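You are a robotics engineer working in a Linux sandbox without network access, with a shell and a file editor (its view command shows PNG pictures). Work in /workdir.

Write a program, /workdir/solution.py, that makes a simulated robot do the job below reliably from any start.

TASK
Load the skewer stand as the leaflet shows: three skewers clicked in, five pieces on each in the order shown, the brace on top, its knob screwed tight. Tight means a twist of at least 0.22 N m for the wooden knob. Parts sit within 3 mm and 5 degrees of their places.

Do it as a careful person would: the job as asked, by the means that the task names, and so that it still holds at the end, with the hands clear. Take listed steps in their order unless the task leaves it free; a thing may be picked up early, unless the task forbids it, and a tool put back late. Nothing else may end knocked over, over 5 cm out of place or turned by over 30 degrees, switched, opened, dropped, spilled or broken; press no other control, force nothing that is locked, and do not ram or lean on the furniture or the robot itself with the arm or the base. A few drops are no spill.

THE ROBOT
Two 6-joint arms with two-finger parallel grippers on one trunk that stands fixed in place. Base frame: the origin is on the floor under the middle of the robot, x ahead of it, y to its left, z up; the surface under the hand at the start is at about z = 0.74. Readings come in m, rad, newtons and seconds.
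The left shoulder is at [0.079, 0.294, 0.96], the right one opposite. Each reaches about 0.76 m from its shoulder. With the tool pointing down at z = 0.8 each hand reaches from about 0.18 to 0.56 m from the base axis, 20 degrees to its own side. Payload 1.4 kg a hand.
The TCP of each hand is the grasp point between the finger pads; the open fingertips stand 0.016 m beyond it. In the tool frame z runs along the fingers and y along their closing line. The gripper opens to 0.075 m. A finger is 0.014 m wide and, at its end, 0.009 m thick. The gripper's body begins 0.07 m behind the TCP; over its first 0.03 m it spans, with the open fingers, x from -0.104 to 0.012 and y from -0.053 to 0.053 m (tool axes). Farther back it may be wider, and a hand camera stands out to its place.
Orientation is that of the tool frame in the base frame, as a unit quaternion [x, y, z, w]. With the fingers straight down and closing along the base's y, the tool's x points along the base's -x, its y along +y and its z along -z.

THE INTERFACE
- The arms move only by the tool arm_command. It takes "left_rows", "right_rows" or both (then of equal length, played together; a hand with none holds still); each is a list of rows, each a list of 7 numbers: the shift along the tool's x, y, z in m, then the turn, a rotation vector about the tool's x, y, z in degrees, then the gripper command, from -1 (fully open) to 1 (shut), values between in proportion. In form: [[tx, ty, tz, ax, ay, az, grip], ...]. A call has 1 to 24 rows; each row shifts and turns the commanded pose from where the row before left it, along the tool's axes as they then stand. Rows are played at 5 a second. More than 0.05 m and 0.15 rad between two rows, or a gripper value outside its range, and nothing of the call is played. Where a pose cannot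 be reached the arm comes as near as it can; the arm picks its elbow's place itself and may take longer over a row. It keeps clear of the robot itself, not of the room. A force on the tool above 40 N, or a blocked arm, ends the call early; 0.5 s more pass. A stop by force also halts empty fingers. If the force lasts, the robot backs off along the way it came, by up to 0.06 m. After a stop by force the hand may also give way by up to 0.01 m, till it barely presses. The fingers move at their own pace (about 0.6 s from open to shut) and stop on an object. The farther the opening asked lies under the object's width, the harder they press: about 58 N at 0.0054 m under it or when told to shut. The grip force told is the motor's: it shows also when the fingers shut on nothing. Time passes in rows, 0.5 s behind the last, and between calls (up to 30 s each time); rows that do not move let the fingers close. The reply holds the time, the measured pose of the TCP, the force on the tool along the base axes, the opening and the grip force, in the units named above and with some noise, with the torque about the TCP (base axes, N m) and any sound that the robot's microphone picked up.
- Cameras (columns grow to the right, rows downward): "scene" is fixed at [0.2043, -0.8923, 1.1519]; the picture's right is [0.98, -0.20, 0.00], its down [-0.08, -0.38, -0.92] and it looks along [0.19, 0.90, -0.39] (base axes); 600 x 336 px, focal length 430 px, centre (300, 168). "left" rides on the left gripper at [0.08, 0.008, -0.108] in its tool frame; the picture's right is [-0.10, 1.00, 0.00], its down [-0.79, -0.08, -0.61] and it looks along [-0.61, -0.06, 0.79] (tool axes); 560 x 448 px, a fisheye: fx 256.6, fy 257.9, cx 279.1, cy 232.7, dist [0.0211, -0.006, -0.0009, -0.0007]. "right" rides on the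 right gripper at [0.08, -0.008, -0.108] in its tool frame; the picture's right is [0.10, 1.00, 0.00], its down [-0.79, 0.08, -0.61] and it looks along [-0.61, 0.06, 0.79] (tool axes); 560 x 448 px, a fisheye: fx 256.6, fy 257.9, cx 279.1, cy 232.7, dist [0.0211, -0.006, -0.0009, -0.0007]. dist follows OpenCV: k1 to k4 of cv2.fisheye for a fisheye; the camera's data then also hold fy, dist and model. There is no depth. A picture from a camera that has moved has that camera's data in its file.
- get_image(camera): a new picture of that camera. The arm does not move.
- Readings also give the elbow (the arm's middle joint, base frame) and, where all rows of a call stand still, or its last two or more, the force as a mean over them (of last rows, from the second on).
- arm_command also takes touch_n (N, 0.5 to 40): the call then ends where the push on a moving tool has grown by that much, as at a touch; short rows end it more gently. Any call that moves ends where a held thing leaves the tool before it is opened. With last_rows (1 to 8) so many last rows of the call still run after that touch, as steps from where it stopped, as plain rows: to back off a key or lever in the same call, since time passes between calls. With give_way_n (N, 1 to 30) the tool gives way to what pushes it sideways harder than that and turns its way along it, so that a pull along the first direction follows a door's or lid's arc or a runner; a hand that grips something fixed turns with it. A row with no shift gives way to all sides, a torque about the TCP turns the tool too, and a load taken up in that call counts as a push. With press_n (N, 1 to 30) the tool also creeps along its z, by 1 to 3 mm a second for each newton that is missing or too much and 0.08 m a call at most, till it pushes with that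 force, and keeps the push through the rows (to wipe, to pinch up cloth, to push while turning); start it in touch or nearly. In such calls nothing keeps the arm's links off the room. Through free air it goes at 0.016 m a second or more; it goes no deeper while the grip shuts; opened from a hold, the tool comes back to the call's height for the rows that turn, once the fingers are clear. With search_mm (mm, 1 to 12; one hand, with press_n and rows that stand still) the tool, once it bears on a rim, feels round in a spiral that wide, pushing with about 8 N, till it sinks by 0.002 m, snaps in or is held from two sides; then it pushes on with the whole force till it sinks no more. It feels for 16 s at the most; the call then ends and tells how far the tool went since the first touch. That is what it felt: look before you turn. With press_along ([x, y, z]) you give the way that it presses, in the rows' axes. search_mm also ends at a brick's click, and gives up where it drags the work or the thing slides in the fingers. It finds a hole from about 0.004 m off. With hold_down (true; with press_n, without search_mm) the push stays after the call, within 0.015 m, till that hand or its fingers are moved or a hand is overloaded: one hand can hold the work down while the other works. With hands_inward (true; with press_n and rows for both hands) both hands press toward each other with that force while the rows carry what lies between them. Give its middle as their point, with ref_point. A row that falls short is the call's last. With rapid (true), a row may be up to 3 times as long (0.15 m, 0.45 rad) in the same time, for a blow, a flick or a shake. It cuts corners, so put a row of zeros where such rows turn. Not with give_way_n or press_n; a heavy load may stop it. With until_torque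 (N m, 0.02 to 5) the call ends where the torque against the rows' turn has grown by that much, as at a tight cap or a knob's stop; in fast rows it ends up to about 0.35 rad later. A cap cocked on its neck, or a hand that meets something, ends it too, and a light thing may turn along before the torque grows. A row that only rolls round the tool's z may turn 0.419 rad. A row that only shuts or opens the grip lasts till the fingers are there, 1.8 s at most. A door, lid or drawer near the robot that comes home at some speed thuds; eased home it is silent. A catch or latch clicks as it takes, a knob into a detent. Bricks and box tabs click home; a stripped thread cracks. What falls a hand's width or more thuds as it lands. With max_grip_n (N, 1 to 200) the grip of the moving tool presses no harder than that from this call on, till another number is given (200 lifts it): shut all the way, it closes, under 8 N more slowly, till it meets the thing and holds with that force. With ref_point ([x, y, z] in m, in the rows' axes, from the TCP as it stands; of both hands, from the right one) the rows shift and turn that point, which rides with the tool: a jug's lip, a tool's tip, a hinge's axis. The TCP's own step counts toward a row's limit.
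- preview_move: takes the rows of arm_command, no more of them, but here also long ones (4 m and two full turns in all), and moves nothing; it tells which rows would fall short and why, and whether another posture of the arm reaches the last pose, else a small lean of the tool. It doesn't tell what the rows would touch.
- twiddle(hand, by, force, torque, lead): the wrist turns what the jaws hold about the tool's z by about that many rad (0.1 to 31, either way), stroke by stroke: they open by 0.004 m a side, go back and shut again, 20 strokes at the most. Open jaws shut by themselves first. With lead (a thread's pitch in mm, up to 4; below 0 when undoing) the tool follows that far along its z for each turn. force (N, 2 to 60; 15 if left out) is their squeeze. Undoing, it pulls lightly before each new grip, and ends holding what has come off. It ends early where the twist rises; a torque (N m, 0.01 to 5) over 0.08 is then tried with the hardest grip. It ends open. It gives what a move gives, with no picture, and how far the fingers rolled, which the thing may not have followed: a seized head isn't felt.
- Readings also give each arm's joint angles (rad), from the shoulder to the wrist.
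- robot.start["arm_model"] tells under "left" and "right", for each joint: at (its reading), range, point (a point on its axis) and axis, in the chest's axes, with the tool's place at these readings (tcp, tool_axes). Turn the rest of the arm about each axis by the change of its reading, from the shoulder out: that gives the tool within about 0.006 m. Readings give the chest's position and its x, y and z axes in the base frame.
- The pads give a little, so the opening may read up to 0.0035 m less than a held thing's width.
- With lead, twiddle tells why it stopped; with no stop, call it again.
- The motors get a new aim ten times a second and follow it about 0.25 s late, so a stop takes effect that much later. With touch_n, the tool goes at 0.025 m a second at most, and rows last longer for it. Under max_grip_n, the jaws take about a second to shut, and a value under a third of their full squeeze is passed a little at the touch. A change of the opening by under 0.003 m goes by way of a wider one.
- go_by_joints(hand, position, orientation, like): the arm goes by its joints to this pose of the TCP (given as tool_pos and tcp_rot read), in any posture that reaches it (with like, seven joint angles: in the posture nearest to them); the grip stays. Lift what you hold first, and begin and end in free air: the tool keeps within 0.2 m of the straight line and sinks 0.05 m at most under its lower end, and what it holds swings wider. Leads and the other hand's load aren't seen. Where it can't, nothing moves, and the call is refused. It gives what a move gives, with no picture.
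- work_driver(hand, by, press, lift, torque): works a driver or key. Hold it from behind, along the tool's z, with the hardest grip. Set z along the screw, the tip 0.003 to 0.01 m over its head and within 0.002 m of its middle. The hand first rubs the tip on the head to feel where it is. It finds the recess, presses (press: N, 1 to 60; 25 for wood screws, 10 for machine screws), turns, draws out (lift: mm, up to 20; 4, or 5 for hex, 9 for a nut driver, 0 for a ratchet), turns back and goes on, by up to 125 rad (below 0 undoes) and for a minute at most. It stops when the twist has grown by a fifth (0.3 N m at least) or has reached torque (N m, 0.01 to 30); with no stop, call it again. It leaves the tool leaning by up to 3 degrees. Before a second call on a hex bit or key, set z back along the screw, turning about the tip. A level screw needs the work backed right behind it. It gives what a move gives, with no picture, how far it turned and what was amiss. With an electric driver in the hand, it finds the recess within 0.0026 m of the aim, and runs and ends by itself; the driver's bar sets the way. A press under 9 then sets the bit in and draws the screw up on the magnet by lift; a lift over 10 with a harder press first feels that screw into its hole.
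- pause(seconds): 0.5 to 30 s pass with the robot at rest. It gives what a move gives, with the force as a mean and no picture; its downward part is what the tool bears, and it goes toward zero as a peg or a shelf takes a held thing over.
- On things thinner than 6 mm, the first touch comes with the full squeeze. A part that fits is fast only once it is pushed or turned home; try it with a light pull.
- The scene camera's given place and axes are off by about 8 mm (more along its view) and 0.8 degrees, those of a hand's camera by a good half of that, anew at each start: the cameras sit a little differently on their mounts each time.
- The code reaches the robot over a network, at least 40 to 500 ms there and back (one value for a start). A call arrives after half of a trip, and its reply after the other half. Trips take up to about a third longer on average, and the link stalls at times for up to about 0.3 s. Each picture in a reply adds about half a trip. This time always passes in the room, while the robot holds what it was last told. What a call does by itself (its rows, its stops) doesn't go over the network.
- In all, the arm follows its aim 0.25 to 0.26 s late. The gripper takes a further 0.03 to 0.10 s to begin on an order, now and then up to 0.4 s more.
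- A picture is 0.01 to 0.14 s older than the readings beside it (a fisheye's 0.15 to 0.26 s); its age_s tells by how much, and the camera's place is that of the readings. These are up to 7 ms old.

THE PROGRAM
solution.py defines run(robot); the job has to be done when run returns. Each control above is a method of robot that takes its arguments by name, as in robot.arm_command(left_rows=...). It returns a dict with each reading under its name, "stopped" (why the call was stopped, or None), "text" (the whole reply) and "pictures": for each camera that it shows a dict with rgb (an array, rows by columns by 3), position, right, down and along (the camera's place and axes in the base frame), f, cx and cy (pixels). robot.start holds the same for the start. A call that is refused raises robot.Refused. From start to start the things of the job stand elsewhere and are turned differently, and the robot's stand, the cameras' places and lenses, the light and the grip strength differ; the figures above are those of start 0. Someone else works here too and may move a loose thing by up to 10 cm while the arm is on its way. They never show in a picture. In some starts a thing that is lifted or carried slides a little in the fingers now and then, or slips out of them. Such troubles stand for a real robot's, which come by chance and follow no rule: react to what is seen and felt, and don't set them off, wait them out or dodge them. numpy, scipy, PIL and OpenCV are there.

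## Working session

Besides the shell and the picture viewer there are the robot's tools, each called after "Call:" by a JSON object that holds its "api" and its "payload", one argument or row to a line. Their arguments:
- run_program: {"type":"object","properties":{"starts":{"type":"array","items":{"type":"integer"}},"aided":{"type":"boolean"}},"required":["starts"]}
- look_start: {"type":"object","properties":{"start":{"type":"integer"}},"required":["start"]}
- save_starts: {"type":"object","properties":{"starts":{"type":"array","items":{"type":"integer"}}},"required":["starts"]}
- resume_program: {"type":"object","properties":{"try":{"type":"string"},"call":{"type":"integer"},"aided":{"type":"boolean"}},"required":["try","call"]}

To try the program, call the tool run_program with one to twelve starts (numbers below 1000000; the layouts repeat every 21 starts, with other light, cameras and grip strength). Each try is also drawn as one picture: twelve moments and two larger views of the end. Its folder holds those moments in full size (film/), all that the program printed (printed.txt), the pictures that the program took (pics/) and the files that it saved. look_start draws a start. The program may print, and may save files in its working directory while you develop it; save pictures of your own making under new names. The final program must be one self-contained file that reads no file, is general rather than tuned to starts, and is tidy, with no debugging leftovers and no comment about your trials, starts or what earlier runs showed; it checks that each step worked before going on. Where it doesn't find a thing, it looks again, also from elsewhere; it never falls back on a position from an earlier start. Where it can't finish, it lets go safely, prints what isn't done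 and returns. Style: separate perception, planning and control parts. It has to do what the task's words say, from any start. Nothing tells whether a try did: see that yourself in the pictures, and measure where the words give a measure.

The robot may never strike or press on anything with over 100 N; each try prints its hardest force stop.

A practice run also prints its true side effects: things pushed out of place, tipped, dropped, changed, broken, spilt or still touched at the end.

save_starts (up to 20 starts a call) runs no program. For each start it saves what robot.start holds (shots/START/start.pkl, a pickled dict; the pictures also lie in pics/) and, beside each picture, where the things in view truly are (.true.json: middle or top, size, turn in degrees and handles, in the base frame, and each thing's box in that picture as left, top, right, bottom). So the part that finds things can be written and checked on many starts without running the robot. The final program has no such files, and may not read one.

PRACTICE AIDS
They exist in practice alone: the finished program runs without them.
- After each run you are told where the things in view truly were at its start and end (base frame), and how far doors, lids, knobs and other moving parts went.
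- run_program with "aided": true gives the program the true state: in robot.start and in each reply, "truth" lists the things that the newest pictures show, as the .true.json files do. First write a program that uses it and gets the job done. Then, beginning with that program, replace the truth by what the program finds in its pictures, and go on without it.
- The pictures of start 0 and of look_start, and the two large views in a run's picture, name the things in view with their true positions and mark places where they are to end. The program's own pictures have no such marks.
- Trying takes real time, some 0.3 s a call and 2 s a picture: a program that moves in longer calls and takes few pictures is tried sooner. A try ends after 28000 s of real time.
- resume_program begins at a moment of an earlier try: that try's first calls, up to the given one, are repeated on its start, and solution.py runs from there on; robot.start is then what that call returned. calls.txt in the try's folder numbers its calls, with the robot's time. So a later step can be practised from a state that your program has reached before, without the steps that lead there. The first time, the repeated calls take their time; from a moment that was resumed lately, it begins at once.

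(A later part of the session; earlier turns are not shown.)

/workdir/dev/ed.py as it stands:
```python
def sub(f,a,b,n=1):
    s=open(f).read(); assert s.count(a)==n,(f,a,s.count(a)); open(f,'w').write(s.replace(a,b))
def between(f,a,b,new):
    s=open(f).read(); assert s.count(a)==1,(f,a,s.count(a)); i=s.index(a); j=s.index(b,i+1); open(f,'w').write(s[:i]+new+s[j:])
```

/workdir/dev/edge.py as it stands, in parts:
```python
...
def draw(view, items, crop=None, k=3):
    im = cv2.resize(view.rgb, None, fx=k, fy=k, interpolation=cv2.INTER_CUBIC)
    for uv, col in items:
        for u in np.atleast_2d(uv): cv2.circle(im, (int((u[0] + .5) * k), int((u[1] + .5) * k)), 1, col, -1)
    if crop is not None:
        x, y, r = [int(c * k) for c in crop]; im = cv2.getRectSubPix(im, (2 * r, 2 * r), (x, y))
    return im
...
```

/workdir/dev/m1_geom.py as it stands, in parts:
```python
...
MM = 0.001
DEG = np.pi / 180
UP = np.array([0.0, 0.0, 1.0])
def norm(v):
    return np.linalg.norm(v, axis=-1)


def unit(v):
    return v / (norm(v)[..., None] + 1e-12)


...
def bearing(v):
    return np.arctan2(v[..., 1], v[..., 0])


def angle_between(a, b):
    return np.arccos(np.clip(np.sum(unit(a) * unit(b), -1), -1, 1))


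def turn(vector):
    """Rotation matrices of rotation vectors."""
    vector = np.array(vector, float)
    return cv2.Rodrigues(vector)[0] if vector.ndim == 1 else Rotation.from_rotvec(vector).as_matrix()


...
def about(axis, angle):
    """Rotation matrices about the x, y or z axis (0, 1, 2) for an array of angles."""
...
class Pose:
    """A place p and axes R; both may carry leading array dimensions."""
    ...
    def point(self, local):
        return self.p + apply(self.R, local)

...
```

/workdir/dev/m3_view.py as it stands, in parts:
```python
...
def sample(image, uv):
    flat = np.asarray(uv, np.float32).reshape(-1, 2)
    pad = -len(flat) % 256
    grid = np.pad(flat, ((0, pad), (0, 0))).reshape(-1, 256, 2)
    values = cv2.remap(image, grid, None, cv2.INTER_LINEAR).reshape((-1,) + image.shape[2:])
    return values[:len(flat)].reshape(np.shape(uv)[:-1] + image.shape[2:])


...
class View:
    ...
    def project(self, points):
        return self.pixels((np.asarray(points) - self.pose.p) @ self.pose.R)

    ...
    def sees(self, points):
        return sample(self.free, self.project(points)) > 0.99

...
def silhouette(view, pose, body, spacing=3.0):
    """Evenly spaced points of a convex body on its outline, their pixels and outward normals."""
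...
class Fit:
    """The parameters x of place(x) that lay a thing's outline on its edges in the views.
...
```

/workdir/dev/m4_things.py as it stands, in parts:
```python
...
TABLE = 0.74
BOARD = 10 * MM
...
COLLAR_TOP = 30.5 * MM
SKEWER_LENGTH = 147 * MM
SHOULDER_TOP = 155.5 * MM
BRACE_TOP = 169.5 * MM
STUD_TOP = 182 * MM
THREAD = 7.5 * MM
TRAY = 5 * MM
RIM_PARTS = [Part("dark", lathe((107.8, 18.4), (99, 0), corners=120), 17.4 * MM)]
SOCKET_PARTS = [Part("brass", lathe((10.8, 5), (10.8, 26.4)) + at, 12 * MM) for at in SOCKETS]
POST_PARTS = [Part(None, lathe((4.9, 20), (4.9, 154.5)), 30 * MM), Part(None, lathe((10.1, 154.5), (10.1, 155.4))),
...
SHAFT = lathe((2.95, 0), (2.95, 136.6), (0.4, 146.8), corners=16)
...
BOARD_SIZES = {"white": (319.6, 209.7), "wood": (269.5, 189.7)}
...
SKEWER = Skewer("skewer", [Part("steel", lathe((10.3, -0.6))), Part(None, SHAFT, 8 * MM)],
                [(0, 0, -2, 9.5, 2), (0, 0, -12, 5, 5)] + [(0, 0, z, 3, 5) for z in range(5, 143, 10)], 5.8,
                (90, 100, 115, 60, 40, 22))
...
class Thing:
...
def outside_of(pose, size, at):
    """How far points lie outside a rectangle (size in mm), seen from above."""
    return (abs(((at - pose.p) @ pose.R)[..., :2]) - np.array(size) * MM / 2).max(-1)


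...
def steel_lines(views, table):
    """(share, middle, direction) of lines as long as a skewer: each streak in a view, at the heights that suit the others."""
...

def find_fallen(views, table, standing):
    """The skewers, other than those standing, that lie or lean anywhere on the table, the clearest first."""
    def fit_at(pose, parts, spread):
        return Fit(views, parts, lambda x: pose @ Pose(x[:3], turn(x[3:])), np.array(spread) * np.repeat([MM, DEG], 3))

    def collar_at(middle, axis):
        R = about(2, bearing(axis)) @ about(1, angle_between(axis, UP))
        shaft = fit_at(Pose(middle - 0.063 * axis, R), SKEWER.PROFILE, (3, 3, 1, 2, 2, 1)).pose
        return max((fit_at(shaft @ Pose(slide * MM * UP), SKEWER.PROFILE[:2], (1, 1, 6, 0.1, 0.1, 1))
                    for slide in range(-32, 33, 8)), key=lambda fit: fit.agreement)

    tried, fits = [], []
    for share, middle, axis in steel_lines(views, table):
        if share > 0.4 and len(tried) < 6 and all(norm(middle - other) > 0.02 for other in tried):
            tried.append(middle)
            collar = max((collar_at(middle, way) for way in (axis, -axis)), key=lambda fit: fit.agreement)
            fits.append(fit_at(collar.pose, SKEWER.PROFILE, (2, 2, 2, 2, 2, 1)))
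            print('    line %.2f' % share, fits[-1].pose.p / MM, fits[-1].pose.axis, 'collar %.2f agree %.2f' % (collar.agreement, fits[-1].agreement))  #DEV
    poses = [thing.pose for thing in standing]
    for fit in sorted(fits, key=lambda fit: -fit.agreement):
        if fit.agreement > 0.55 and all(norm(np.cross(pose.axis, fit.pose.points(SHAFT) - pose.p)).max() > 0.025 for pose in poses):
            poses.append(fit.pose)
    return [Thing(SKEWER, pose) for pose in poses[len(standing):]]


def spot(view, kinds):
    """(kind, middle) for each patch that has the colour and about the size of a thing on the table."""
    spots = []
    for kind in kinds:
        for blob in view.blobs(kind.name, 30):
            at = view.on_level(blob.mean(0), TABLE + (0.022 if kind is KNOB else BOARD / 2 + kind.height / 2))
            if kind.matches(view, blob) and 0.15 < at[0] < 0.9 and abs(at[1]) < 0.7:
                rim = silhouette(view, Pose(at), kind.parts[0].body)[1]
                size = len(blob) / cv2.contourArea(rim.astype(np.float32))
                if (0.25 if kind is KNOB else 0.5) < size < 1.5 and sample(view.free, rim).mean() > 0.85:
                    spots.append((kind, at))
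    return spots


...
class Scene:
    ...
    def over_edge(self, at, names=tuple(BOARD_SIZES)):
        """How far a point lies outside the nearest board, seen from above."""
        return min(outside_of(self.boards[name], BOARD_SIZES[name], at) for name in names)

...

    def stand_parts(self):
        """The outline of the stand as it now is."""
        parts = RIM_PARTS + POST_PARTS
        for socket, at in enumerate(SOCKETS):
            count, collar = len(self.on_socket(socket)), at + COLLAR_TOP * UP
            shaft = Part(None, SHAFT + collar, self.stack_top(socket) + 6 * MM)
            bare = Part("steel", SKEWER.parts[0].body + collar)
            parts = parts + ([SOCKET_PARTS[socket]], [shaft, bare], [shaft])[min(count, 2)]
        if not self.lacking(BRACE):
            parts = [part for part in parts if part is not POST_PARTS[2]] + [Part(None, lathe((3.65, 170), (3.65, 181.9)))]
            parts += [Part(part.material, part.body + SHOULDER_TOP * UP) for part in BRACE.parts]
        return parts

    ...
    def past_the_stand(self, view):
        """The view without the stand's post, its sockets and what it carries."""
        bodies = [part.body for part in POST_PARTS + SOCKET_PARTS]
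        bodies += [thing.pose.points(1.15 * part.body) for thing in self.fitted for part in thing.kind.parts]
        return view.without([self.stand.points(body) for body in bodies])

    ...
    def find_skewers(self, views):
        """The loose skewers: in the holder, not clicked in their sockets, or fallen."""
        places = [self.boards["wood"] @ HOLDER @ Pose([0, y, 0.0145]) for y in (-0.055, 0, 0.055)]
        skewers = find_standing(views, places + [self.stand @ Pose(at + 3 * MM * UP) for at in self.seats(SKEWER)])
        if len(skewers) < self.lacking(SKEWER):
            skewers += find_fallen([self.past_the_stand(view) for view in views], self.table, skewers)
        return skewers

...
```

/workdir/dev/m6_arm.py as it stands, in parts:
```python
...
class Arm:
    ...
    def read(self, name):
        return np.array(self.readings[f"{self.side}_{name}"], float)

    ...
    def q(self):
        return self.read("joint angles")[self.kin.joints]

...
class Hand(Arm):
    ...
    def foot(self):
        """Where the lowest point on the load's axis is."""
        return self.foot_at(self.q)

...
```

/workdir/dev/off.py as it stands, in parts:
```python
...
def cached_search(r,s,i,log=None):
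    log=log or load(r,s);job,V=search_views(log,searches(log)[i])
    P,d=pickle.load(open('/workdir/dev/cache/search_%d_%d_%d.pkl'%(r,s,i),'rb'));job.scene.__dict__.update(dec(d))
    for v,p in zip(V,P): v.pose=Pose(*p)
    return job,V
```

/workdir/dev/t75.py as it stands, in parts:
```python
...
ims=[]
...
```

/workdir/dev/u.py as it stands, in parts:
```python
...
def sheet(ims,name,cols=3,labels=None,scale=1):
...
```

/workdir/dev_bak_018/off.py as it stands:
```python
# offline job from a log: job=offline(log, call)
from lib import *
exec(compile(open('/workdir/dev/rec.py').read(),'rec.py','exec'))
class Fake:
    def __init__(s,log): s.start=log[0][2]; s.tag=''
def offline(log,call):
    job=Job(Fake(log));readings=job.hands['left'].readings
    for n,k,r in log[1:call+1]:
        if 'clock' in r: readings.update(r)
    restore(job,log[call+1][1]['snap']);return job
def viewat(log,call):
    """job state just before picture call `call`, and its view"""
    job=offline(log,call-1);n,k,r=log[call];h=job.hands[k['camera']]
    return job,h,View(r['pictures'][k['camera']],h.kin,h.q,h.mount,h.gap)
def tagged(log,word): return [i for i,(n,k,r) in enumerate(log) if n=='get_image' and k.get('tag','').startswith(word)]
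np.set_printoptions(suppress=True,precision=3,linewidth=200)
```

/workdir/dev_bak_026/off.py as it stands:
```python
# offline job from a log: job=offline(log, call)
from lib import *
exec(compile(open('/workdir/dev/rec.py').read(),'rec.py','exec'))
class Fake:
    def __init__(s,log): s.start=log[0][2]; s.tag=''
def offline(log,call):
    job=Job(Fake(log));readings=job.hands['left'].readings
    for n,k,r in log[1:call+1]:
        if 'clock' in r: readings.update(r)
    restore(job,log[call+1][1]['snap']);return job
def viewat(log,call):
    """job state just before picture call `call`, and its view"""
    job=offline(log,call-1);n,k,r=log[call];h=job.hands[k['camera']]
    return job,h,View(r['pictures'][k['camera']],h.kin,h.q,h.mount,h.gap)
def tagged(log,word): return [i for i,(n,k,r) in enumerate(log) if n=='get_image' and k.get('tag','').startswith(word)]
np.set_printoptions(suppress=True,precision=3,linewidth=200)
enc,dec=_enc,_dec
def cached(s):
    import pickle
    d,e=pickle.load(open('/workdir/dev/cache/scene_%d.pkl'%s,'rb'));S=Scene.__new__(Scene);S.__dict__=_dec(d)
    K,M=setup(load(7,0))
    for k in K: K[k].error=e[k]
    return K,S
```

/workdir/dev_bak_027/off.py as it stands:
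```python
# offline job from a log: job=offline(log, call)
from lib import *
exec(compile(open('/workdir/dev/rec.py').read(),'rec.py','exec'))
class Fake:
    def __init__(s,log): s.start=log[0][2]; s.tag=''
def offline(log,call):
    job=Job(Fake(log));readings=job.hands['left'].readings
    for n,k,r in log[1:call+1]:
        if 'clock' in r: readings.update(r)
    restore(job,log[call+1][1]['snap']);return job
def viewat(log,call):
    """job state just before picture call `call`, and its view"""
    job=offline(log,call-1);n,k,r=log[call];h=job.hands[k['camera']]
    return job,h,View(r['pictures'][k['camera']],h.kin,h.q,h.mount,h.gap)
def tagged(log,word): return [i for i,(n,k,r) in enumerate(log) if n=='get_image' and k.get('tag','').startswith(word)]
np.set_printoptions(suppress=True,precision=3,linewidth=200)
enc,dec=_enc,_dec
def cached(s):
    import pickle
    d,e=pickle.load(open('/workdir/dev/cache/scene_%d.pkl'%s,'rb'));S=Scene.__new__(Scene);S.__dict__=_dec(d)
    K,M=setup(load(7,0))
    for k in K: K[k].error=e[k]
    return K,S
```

```bash
cd /workdir/dev; cat > _e.py <<'EOF'
from ed import *
f='m4_things.py'
between(f,'def find_fallen(','def spot(','''def along(middle, axis):
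    """The pose of a skewer with its middle and its axis as given; its y is level."""
    return Pose(middle - MIDWAY * axis, about(2, bearing(axis)) @ about(1, angle_between(axis, UP)))


def fit_fallen(views, pose, free, sideways, lengthwise):
    """Fits a skewer that doesn't stand: its shaft from starts up to sideways (mm) apart, then its collar at either end,
    up to lengthwise along it, then both. free is how far its height (mm) and its slope (degrees) may be off."""
    def fit_at(start, parts, slide=2):
        spread = np.r_[free, 2.5, slide, 2, free, 1] * np.repeat([MM, DEG], 3)
        return Fit(views, parts, lambda x: start @ Pose(x[:3], turn(x[3:])), spread, (4, 3, 2))

    def best(fits):
        return max(fits, key=lambda fit: fit.agreement)

    ends = [[pose.point([0, y * MM, z]) for y in range(-sideways, sideways + 1, 3)] for z in (0, 2 * MIDWAY)]
    shaft = best(fit_at(along((a + b) / 2, unit(b - a)), SKEWER.PROFILE[2:], 0.1)
                 for a, b in itertools.product(*ends) if abs((b - a) @ pose.R[:, 1]) < 7 * MM).pose
    collar = best(fit_at(along(shaft.point((MIDWAY + slide * MM) * UP), way * shaft.axis), SKEWER.PROFILE[:2], 4)
                  for slide in range(-lengthwise, lengthwise + 1, 6) for way in (1, -1))
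    fit = fit_at(collar.pose, SKEWER.PROFILE)
    print('    fallen', fit.pose.p / MM, fit.pose.axis, 'collar %.2f agree %.2f' % (collar.agreement, fit.agreement))  #DEV
    return fit


def find_fallen(views, table, standing):
    """The skewers, other than those standing, that lie or lean anywhere on the table, the clearest first."""
    tried, fits = [], []
    for share, middle, axis in steel_lines(views, table):
        if share > 0.4 and len(tried) < 6 and all(norm(middle - other) > 0.02 for other in tried):
            tried.append(middle)
            fits.append(fit_fallen(views, along(middle, axis), 2.5, 0, 36))
    poses = [thing.pose for thing in standing]
    for fit in sorted(fits, key=lambda fit: -fit.agreement):
        if fit.agreement > 0.55 and all(norm(np.cross(pose.axis, fit.pose.points(SHAFT) - pose.p)).max() > 0.025 for pose in poses):
            poses.append(fit.pose)
    return [Thing(SKEWER, pose) for pose in poses[len(standing):]]


''')
sub(f,"SKEWER_LENGTH = 147 * MM\n","SKEWER_LENGTH = 147 * MM\nMIDWAY = 64 * MM\n")
sub(f,"TRAY = 5 * MM\n","TRAY = 5 * MM\nRIM = 18.4 * MM\n")
sub(f,'''    def stand_parts(self):''','''    def bedded(self, pose):
        """How a skewer near pose comes to rest on the table, the boards and the tray; as it is if something else props it."""
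        z, radii = np.r_[-17, -2, 5:140:4, 146] * MM, np.r_[3, 10.2, [3] * 34, 0.5] * MM
        points = pose.points(np.outer(z, UP))
        distance = norm((points - self.stand.p)[:, :2])
        floor = np.select([distance < 0.103, distance < 0.109, self.over_edge(points) < 0], [TRAY, RIM, BOARD], 0.0)
        slopes = np.linspace(-0.3, 0.3, 121)[:, None]
        lines = slopes * z + (TABLE + floor + radii - slopes * z).max(1, keepdims=True)
        points[:, 2], measured = lines[lines[:, z.searchsorted(48 * MM)].argmin()], points[:, 2].copy()
        axis = unit(points[-1] - points[0])
        return along(points[0] + (MIDWAY - z[0]) * axis, axis) if abs(points[:, 2] - measured).max() < 8 * MM else pose

    def stand_parts(self):''')
sub(f,"return min(outside_of(self.boards[name], BOARD_SIZES[name], at) for name in names)","return np.min([outside_of(self.boards[name], BOARD_SIZES[name], at) for name in names], 0)")
sub(f,'''            skewers += find_fallen([self.past_the_stand(view) for view in views], self.table, skewers)
''','''            fallen = find_fallen([self.past_the_stand(view) for view in views], self.table, skewers)
            skewers += [Thing(SKEWER, self.bedded(thing.pose)) for thing in fallen]
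''')
EOF
python3 _e.py; cat > _a.py <<'EOF'
from off import *
for r,s,i in [(43,436,0),(43,436,1),(43,436,2),(43,436,3),(41,436,1),(41,438,1),(19,7,0)]:
    job,V=cached_search(r,s,i);S=job.scene;t=time.time();print(r,s,i)
    S.fitted=[]
    for th in S.find_skewers(V): print('  ->',th.pose.p/MM,th.pose.axis)
    print('  %.1fs'%(time.time()-t))
EOF
python3 _a.py
```

```text
43 436 0
    fallen [ 424.466 -196.381  757.591] [-0.944 -0.302  0.129] collar 0.70 agree 0.86
    fallen [ 630.265 -260.061  739.136] [-0.615 -0.21   0.76 ] collar 0.37 agree 0.31
    fallen [ 389.983 -329.593  761.593] [-0.79  -0.595  0.145] collar 0.42 agree 0.31
    fallen [ 613.18  -117.184  757.413] [-0.447 -0.676  0.586] collar 0.35 agree 0.36
    fallen [ 646.243 -145.     788.919] [-0.665 -0.045  0.745] collar 0.48 agree 0.35
    fallen [ 648.189 -259.736  725.678] [-0.66  -0.222  0.718] collar 0.31 agree 0.25
  -> [ 484.95  -456.073  774.499] [-0.  0.  1.]
  -> [ 424.42  -196.395  755.42 ] [-0.947 -0.303  0.105]
  13.9s
43 436 1
    fallen [ 333.55  -269.105  748.009] [ 0.988 -0.149  0.04 ] collar 0.60 agree 0.61
    fallen [ 302.229 -593.83   753.445] [ 0.837  0.541 -0.083] collar 0.58 agree 0.71
    fallen [ 305.229 -585.38   761.282] [0.596 0.715 0.365] collar 0.46 agree 0.51
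    fallen [ 366.153 -433.187  798.299] [-0.564  0.626  0.539] collar 0.34 agree 0.28
    fallen [ 367.877 -426.467  779.68 ] [-0.606  0.695  0.387] collar 0.48 agree 0.33
    fallen [ 361.548 -507.44   809.315] [-0.866 -0.446  0.226] collar 0.30 agree 0.28
  -> [ 341.368 -115.132  773.504] [0. 0. 1.]
  -> [ 302.259 -593.81   750.098] [ 0.839  0.542 -0.05 ]
  -> [ 333.55  -269.105  748.009] [ 0.988 -0.149  0.04 ]
  13.6s
43 436 2
    fallen [ 366.939 -352.654  759.459] [-0.465 -0.274  0.842] collar 0.42 agree 0.35
    fallen [ 318.09  -269.523  752.881] [ 0.99  -0.136  0.033] collar 0.56 agree 0.55
    fallen [ 313.528 -269.054  753.32 ] [ 0.75  -0.329  0.573] collar 0.53 agree 0.44
    fallen [ 371.81  -545.767  749.704] [-0.845 -0.414  0.338] collar 0.54 agree 0.49
    fallen [ 303.069 -593.342  753.201] [ 0.834  0.544 -0.087] collar 0.59 agree 0.67
    fallen [ 623.761 -272.571  751.061] [-0.478 -0.054  0.877] collar 0.36 agree 0.29
  -> [ 342.054 -113.614  773.502] [0. 0. 1.]
  -> [ 303.105 -593.319  750.098] [ 0.836  0.546 -0.05 ]
  -> [ 318.09  -269.523  752.881] [ 0.99  -0.136  0.033]
  13.8s
43 436 3
    fallen [ 317.305 -266.874  746.709] [ 0.987 -0.143  0.067] collar 0.59 agree 0.62
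    fallen [ 294.44  -587.783  770.868] [0.249 0.666 0.703] collar 0.43 agree 0.41
    fallen [ 304.024 -593.587  752.383] [ 0.831  0.552 -0.069] collar 0.57 agree 0.68
    fallen [ 422.82  -301.822  740.656] [-0.72  -0.559  0.411] collar 0.40 agree 0.33
    fallen [ 373.49  -433.71   768.404] [-0.601  0.783  0.162] collar 0.42 agree 0.31
    fallen [ 663.525 -261.761  711.401] [-0.672 -0.122  0.731] collar 0.32 agree 0.30
  -> [ 342.032 -115.098  773.508] [-0.  0.  1.]
  -> [ 304.04  -593.576  750.099] [ 0.832  0.552 -0.05 ]
  -> [ 317.305 -266.874  746.709] [ 0.987 -0.143  0.067]
  14.3s
41 436 1
    fallen [ 396.389 -140.597  758.172] [-0.208  0.977  0.048] collar 0.74 agree 0.87
    fallen [ 669.443 -291.752  708.346] [-0.651  0.106  0.752] collar 0.32 agree 0.29
    fallen [ 619.127 -266.566  756.032] [-0.457 -0.337  0.823] collar 0.38 agree 0.28
    fallen [ 623.221 -139.902  745.409] [-0.278  0.913  0.298] collar 0.35 agree 0.37
    fallen [621.511  10.841 746.383] [ 0.055 -0.997 -0.062] collar 0.52 agree 0.50
    fallen [ 557.197 -182.698  824.729] [ 0.549  0.502 -0.668] collar 0.33 agree 0.32
  -> [437.885 -61.649 773.505] [0. 0. 1.]
  -> [ 435.347 -172.931  773.506] [0. 0. 1.]
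  -> [ 396.389 -140.599  755.3  ] [-0.208  0.977  0.05 ]
  14.9s
41 438 1
    fallen [ 386.091 -164.633  761.248] [0.153 0.982 0.11 ] collar 0.67 agree 0.84
    fallen [ 682.168 -118.278  751.984] [-0.506  0.751  0.424] collar 0.38 agree 0.33
    fallen [687.672 -70.807 748.342] [-0.685 -0.475  0.553] collar 0.36 agree 0.33
    fallen [ 682.247 -120.092  752.943] [-0.542  0.474  0.694] collar 0.39 agree 0.31
    fallen [656.314 -38.945 768.12 ] [ 0.414 -0.885 -0.216] collar 0.33 agree 0.34
    fallen [741.928 -85.743 848.99 ] [-0.436  0.024 -0.899] collar 0.54 agree 0.36
  -> [498.46  -17.783 773.505] [ 0. -0.  1.]
  -> [ 498.101 -129.289  773.505] [ 0. -0.  1.]
  -> [ 386.091 -164.633  761.248] [0.153 0.982 0.11 ]
  14.4s
19 7 0
    fallen [ 491.12  -110.108  757.655] [0.971 0.202 0.131] collar 0.74 agree 0.73
    fallen [ 398.782 -273.568  762.663] [ 0.253 -0.965 -0.075] collar 0.69 agree 0.70
    fallen [ 435.853 -330.603  760.666] [-0.631  0.768 -0.107] collar 0.52 agree 0.64
    fallen [ 627.654 -229.533  755.711] [-0.493 -0.265  0.829] collar 0.36 agree 0.24
    fallen [ 627.665 -232.339  755.234] [-0.517 -0.256  0.817] collar 0.36 agree 0.22
    fallen [ 633.594 -234.422  751.63 ] [-0.442 -0.111  0.89 ] collar 0.38 agree 0.27
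  -> [ 491.163 -110.099  755.575] [0.973 0.203 0.11 ]
  -> [ 398.782 -273.568  762.663] [ 0.253 -0.965 -0.075]
  -> [ 435.863 -330.615  760.017] [-0.63   0.768 -0.115]
  15.3s
```

```bash
cd /workdir/dev; cat > _a.py <<'EOF'
from off import *
job,V=cached_search(43,436,1);S=job.scene;ims=[]
p=Pose([0.3335,-0.2691,0.748],along(np.zeros(3),unit(np.array([0.988,-0.149,0.04]))).R)
for v in V:
    u=v.project(p.point(MIDWAY*UP))
    if sample(v.free,u)>0.5:
        v.image=255*(v.image/255)**0.8
        ims.append(draw(v,[(silhouette(v,p,q.body,8)[1],(255,0,0)) for q in SKEWER.PROFILE[:2]],(*u,100),3))
sheet(ims,'a',3)
EOF
python3 _a.py
```

```text
(no output)
```

View /workdir/v/a.png

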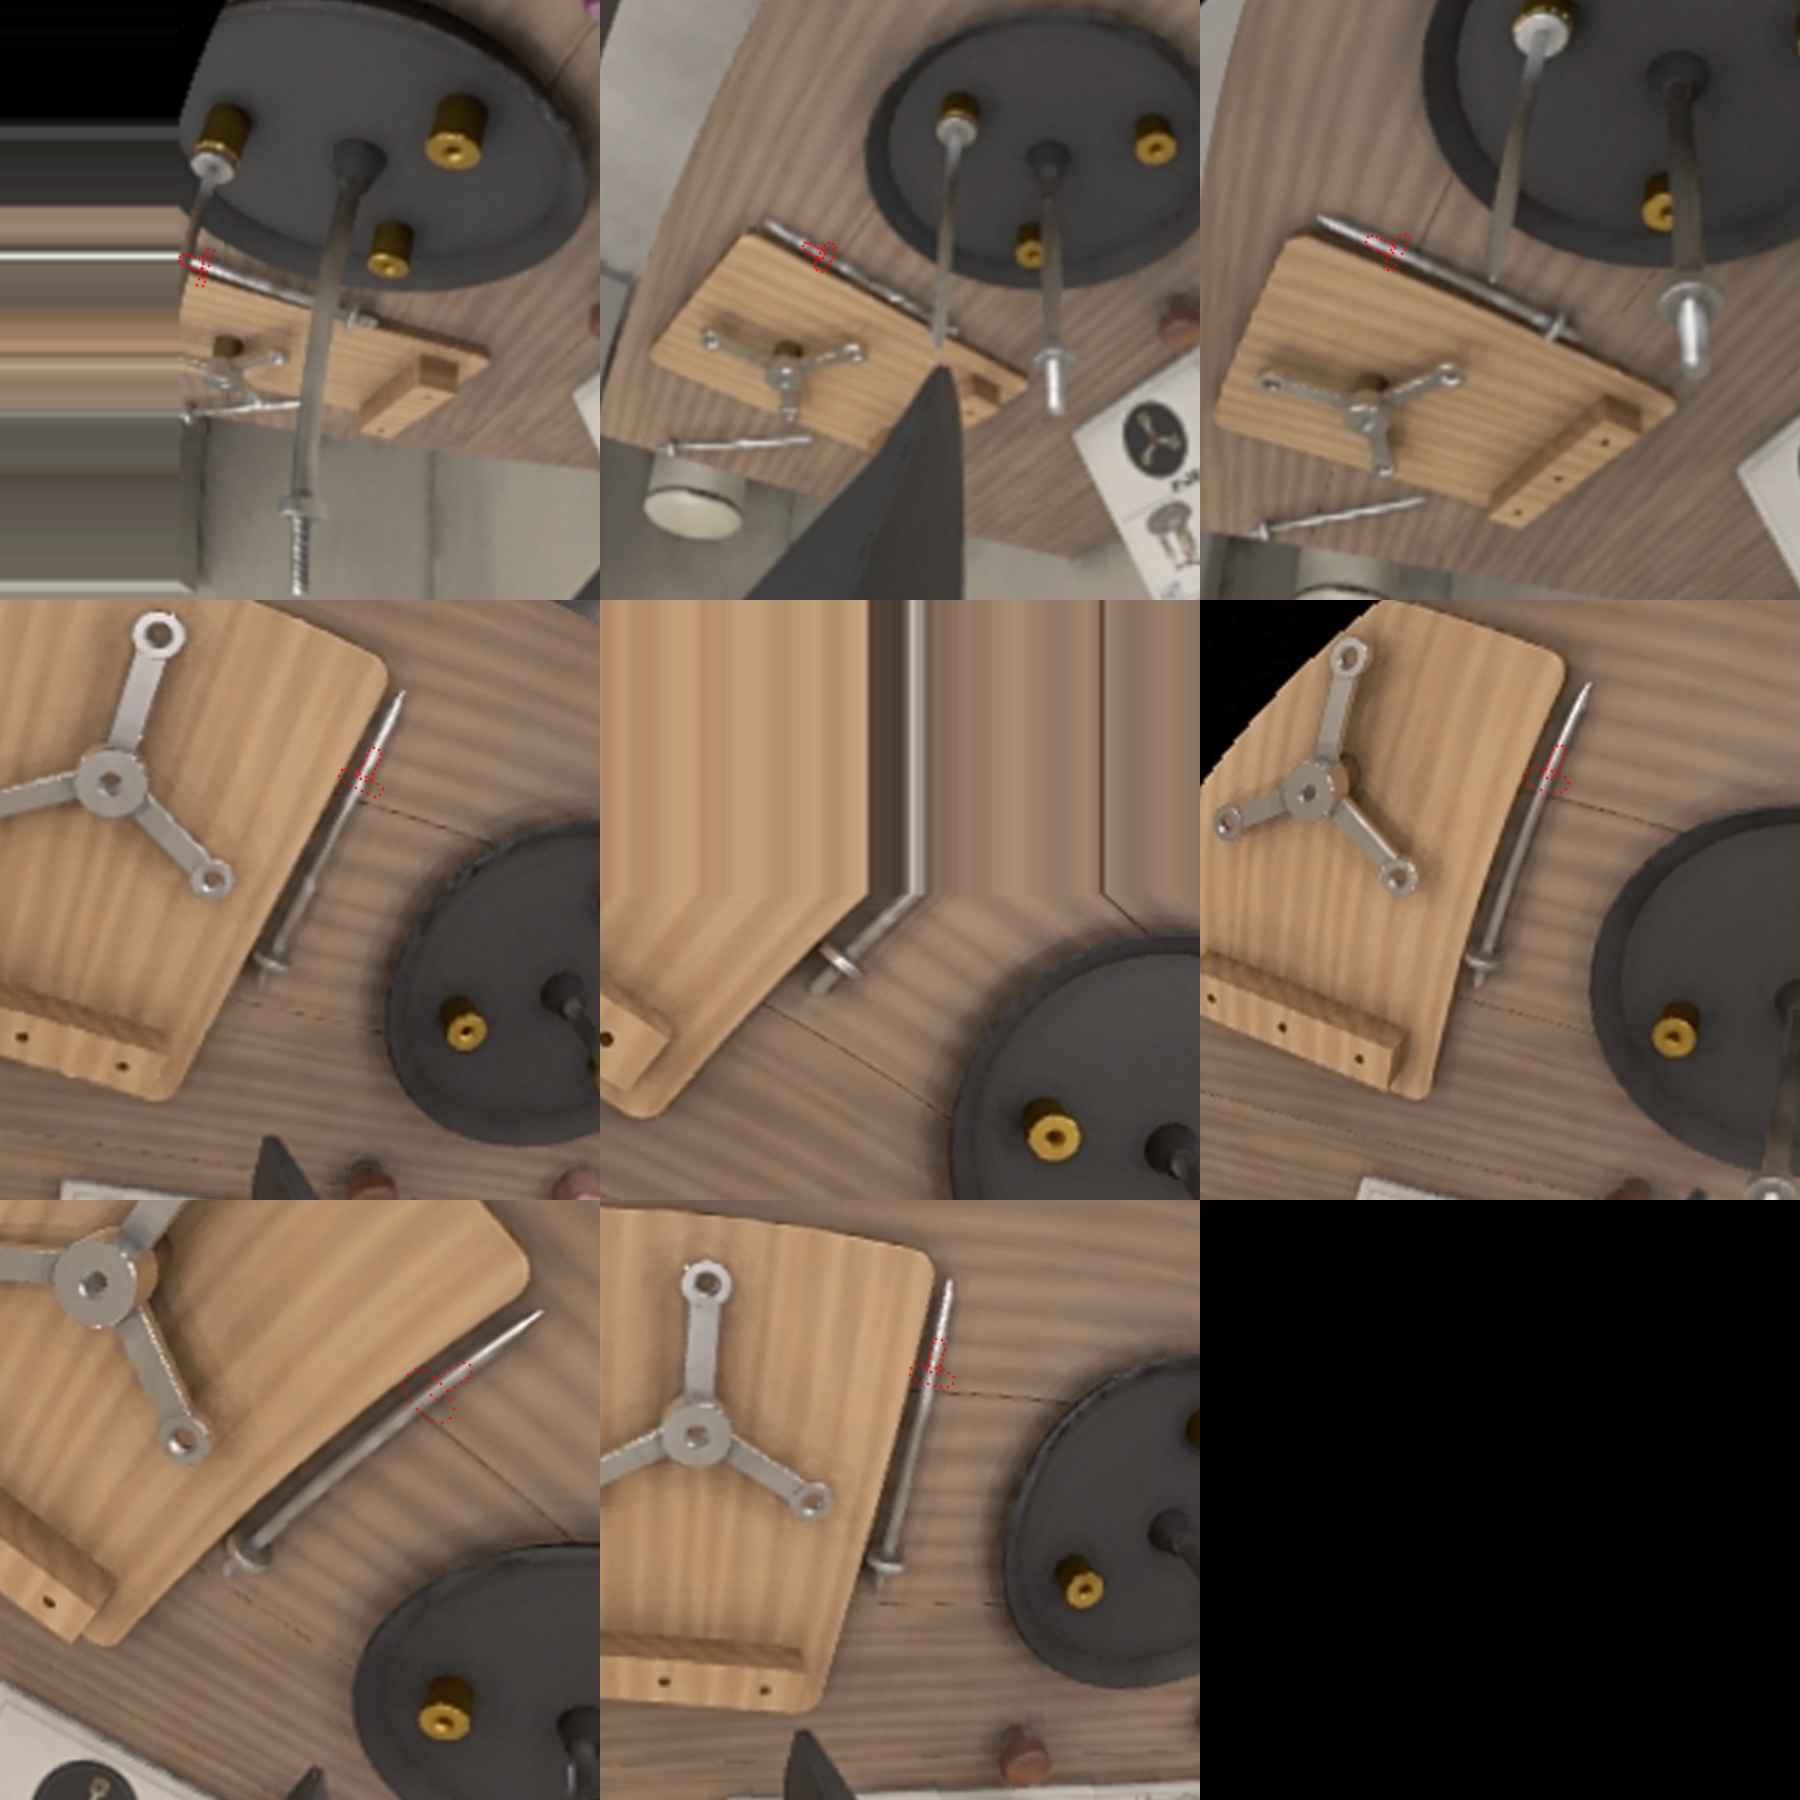

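```bash
cd /workdir/dev; cat > _p.py <<'EOF'
def contrast(view, points, offset):
    """How much the colour at each point differs from that at offset on either side, from 0 to 1."""
    here, *beside = (np.log(sample(view.image, view.project(points + way * offset)) + 20) for way in (0, 1, -1))
    return np.tanh(2.5 * np.min(norm(here - beside), 0))


def lengthwise(views, shaft, reach):
    """The pose, on the axis of shaft and either way round, at which a skewer's two ends and its collar show best."""
    z = np.arange(-100 - reach, 101 + reach) * MM
    line, rod, wings, weights = shaft.points(np.outer(MIDWAY + z, UP)), 0.0, 0.0, 0.3
    for view in views:
        sight = unit(line - view.pose.p)
        side = unit(np.cross(shaft.axis, sight))
        past = np.cross(side, sight) * (6 + 9 * abs(sight @ shaft.axis))[:, None] * MM
        weight = view.sees(line) * np.minimum(0.3 / norm(line - view.pose.p), 1) ** 4
        rod = rod + weight * (contrast(view, line, 6 * MM * side) - 0.25)
        wings = wings + weight * sum(contrast(view, line + way * 7 * MM * side, past) for way in (1, -1)) / 2
        weights = weights + weight
    rod, wings = rod / weights, wings / weights

    def score(option):
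        middle, way = option
        ahead = way * (z - middle) + MIDWAY
        inside = (ahead > SKEWER.foot[2]) & (ahead < SKEWER_LENGTH - 3 * MM)
        return rod[inside].sum() / 30 + wings[abs(ahead + 2 * MM) < 2.5 * MM].mean()

    opts=list(itertools.product(np.arange(-reach, reach + 1) * MM, (1, -1)))
    for w in (1,-1):
        o=max((o for o in opts if o[1]==w),key=score);ahead = o[1] * (z - o[0]) + MIDWAY
        print('     way',w,'slide %.0f score %.2f wings %.2f'%(o[0]/MM,score(o),wings[abs(ahead + 2 * MM) < 2.5 * MM].mean()))
    PL.append((rod,wings))
    middle, way = max(opts, key=score)
    return along(shaft.point((MIDWAY + middle) * UP), way * shaft.axis)
PL=[]
EOF
cat > _a.py <<'EOF'
from off import *
exec(open('_p.py').read())
cases=[((43,436,0),[424.466,-196.381,757.591],[-0.944,-0.302,0.129]),((43,436,1),[333.55,-269.105,748.009],[0.988,-0.149,0.04]),((43,436,1),[302.229,-593.83,753.445],[0.837,0.541,-0.083]),
((43,436,2),[318.09,-269.523,752.881],[0.99,-0.136,0.033]),((43,436,3),[317.305,-266.874,746.709],[0.987,-0.143,0.067]),((41,436,1),[396.389,-140.597,758.172],[-0.208,0.977,0.048]),((41,436,1),[621.511,10.841,746.383],[0.055,-0.997,-0.062]),
((41,438,1),[386.091,-164.633,761.248],[0.153,0.982,0.11]),((19,7,0),[491.12,-110.108,757.655],[0.971,0.202,0.131]),((19,7,0),[398.782,-273.568,762.663],[0.253,-0.965,-0.075]),((19,7,0),[435.853,-330.603,760.666],[-0.631,0.768,-0.107])]
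for key,p,a in cases:
    job,V=cached_search(*key);S=job.scene;a=unit(np.array(a));V=[S.past_the_stand(v) for v in V]
    print(key,p);P=lengthwise(V,along(np.array(p)*MM+MIDWAY*a,a),40)
    f=Fit(V,SKEWER.PROFILE,lambda x:P@Pose(x[:3],turn(x[3:])),np.array([2.5,2.5,2,2,2.5,1])*np.repeat([MM,DEG],3),(4,3,2));print('   ',f.pose.p/MM,f.pose.axis,'%.2f'%f.agreement)
im=np.full((len(PL)*110,281*4,3),255,np.uint8)
for i,(r,w) in enumerate(PL):
    for y,c in ((r+0.25,(255,0,0)),(w,(0,0,255))): cv2.polylines(im,[np.c_[np.arange(len(y))*4,i*110+105-y*100].astype(np.int32)],False,c,1)
    cv2.line(im,(0,i*110+105),(1200,i*110+105),(0,0,0))
cv2.imwrite('/workdir/v/a.png',im)
EOF
python3 _a.py
```

```text
(43, 436, 0) [424.466, -196.381, 757.591]
     way 1 slide -2 score 3.86 wings 0.77
     way -1 slide -6 score 3.33 wings 0.23
    [ 424.712 -196.273  757.411] [-0.944 -0.302  0.131] 0.86
(43, 436, 1) [333.55, -269.105, 748.009]
     way 1 slide -35 score 3.16 wings 0.23
     way -1 slide -30 score 3.48 wings 0.55
    [ 428.689 -282.932  751.542] [-0.989  0.14  -0.04 ] 0.74
(43, 436, 1) [302.229, -593.83, 753.445]
     way 1 slide 0 score 2.83 wings 0.37
     way -1 slide 1 score 2.60 wings 0.15
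    [ 302.35  -593.982  753.156] [ 0.835  0.544 -0.077] 0.71
(43, 436, 2) [318.09, -269.523, 752.881]
     way 1 slide -22 score 2.38 wings 0.26
     way -1 slide -17 score 2.52 wings 0.42
    [ 427.867 -284.968  755.321] [-0.99   0.139 -0.021] 0.56
(43, 436, 3) [317.305, -266.874, 746.709]
     way 1 slide -18 score 2.93 wings 0.30
     way -1 slide -14 score 3.06 wings 0.46
    [ 429.738 -282.802  752.468] [-0.989  0.139 -0.05 ] 0.66
(41, 436, 1) [396.389, -140.597, 758.172]
     way 1 slide 0 score 4.24 wings 0.67
     way -1 slide 2 score 4.06 wings 0.52
    [ 396.398 -140.641  758.15 ] [-0.207  0.977  0.048] 0.88
(41, 436, 1) [621.511, 10.841, 746.383]
     way 1 slide -40 score 0.80 wings 0.29
     way -1 slide -8 score 0.64 wings 0.06
    [622.223  51.044 746.144] [ 0.042 -0.997 -0.068] 0.44
(41, 438, 1) [386.091, -164.633, 761.248]
     way 1 slide 3 score 3.69 wings 0.70
     way -1 slide 1 score 3.17 wings 0.17
    [ 386.586 -161.034  761.796] [0.154 0.982 0.109] 0.77
(19, 7, 0) [491.12, -110.108, 757.655]
     way 1 slide 0 score 3.34 wings 0.78
     way -1 slide -5 score 3.18 wings 0.58
    [ 490.966 -110.154  757.8  ] [0.971 0.204 0.121] 0.77
(19, 7, 0) [398.782, -273.568, 762.663]
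     way 1 slide -1 score 3.31 wings 0.55
     way -1 slide -7 score 3.08 wings 0.28
    [ 398.79  -273.48   762.627] [ 0.254 -0.964 -0.079] 0.69
(19, 7, 0) [435.853, -330.603, 760.666]
     way 1 slide 0 score 3.07 wings 0.48
     way -1 slide -1 score 2.78 wings 0.20
    [ 435.733 -330.61   761.05 ] [-0.631  0.768 -0.107] 0.67
```

View /workdir/v/a.png

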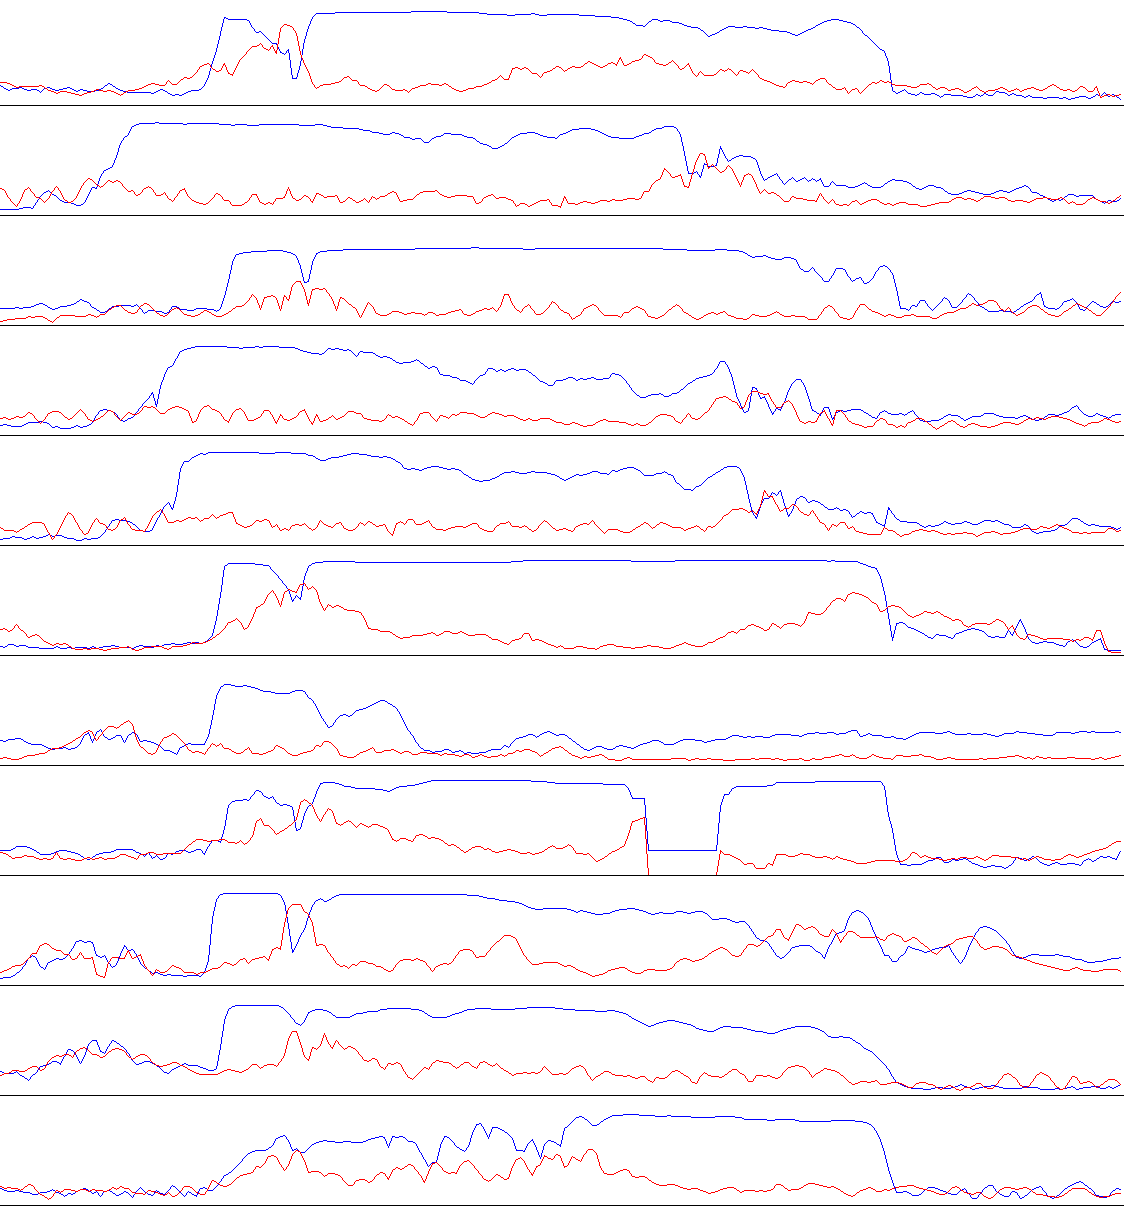

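```bash
cd /workdir/dev; cat _p.py; wc -l m*.py
```

```text
def contrast(view, points, offset):
    """How much the colour at each point differs from that at offset on either side, from 0 to 1."""
    here, *beside = (np.log(sample(view.image, view.project(points + way * offset)) + 20) for way in (0, 1, -1))
    return np.tanh(2.5 * np.min(norm(here - beside), 0))


def lengthwise(views, shaft, reach):
    """The pose, on the axis of shaft and either way round, at which a skewer's two ends and its collar show best."""
    z = np.arange(-100 - reach, 101 + reach) * MM
    line, rod, wings, weights = shaft.points(np.outer(MIDWAY + z, UP)), 0.0, 0.0, 0.3
    for view in views:
        sight = unit(line - view.pose.p)
        side = unit(np.cross(shaft.axis, sight))
        past = np.cross(side, sight) * (6 + 9 * abs(sight @ shaft.axis))[:, None] * MM
        weight = view.sees(line) * np.minimum(0.3 / norm(line - view.pose.p), 1) ** 4
        rod = rod + weight * (contrast(view, line, 6 * MM * side) - 0.25)
        wings = wings + weight * sum(contrast(view, line + way * 7 * MM * side, past) for way in (1, -1)) / 2
        weights = weights + weight
    rod, wings = rod / weights, wings / weights

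    def score(option):
        middle, way = option
        ahead = way * (z - middle) + MIDWAY
        inside = (ahead > SKEWER.foot[2]) & (ahead < SKEWER_LENGTH - 3 * MM)
        return rod[inside].sum() / 30 + wings[abs(ahead + 2 * MM) < 2.5 * MM].mean()

    opts=list(itertools.product(np.arange(-reach, reach + 1) * MM, (1, -1)))
    for w in (1,-1):
        o=max((o for o in opts if o[1]==w),key=score);ahead = o[1] * (z - o[0]) + MIDWAY
        print('     way',w,'slide %.0f score %.2f wings %.2f'%(o[0]/MM,score(o),wings[abs(ahead + 2 * MM) < 2.5 * MM].mean()))
    PL.append((rod,wings))
    middle, way = max(opts, key=score)
    return along(shaft.point((MIDWAY + middle) * UP), way * shaft.axis)
PL=[]
   141 m1_geom.py
   104 m2_kin.py
   331 m3_view.py
   825 m4_things.py
   442 m5_plan.py
   220 m6_arm.py
   478 m7_job.py
     9 mkcache.py
  2550 total
```

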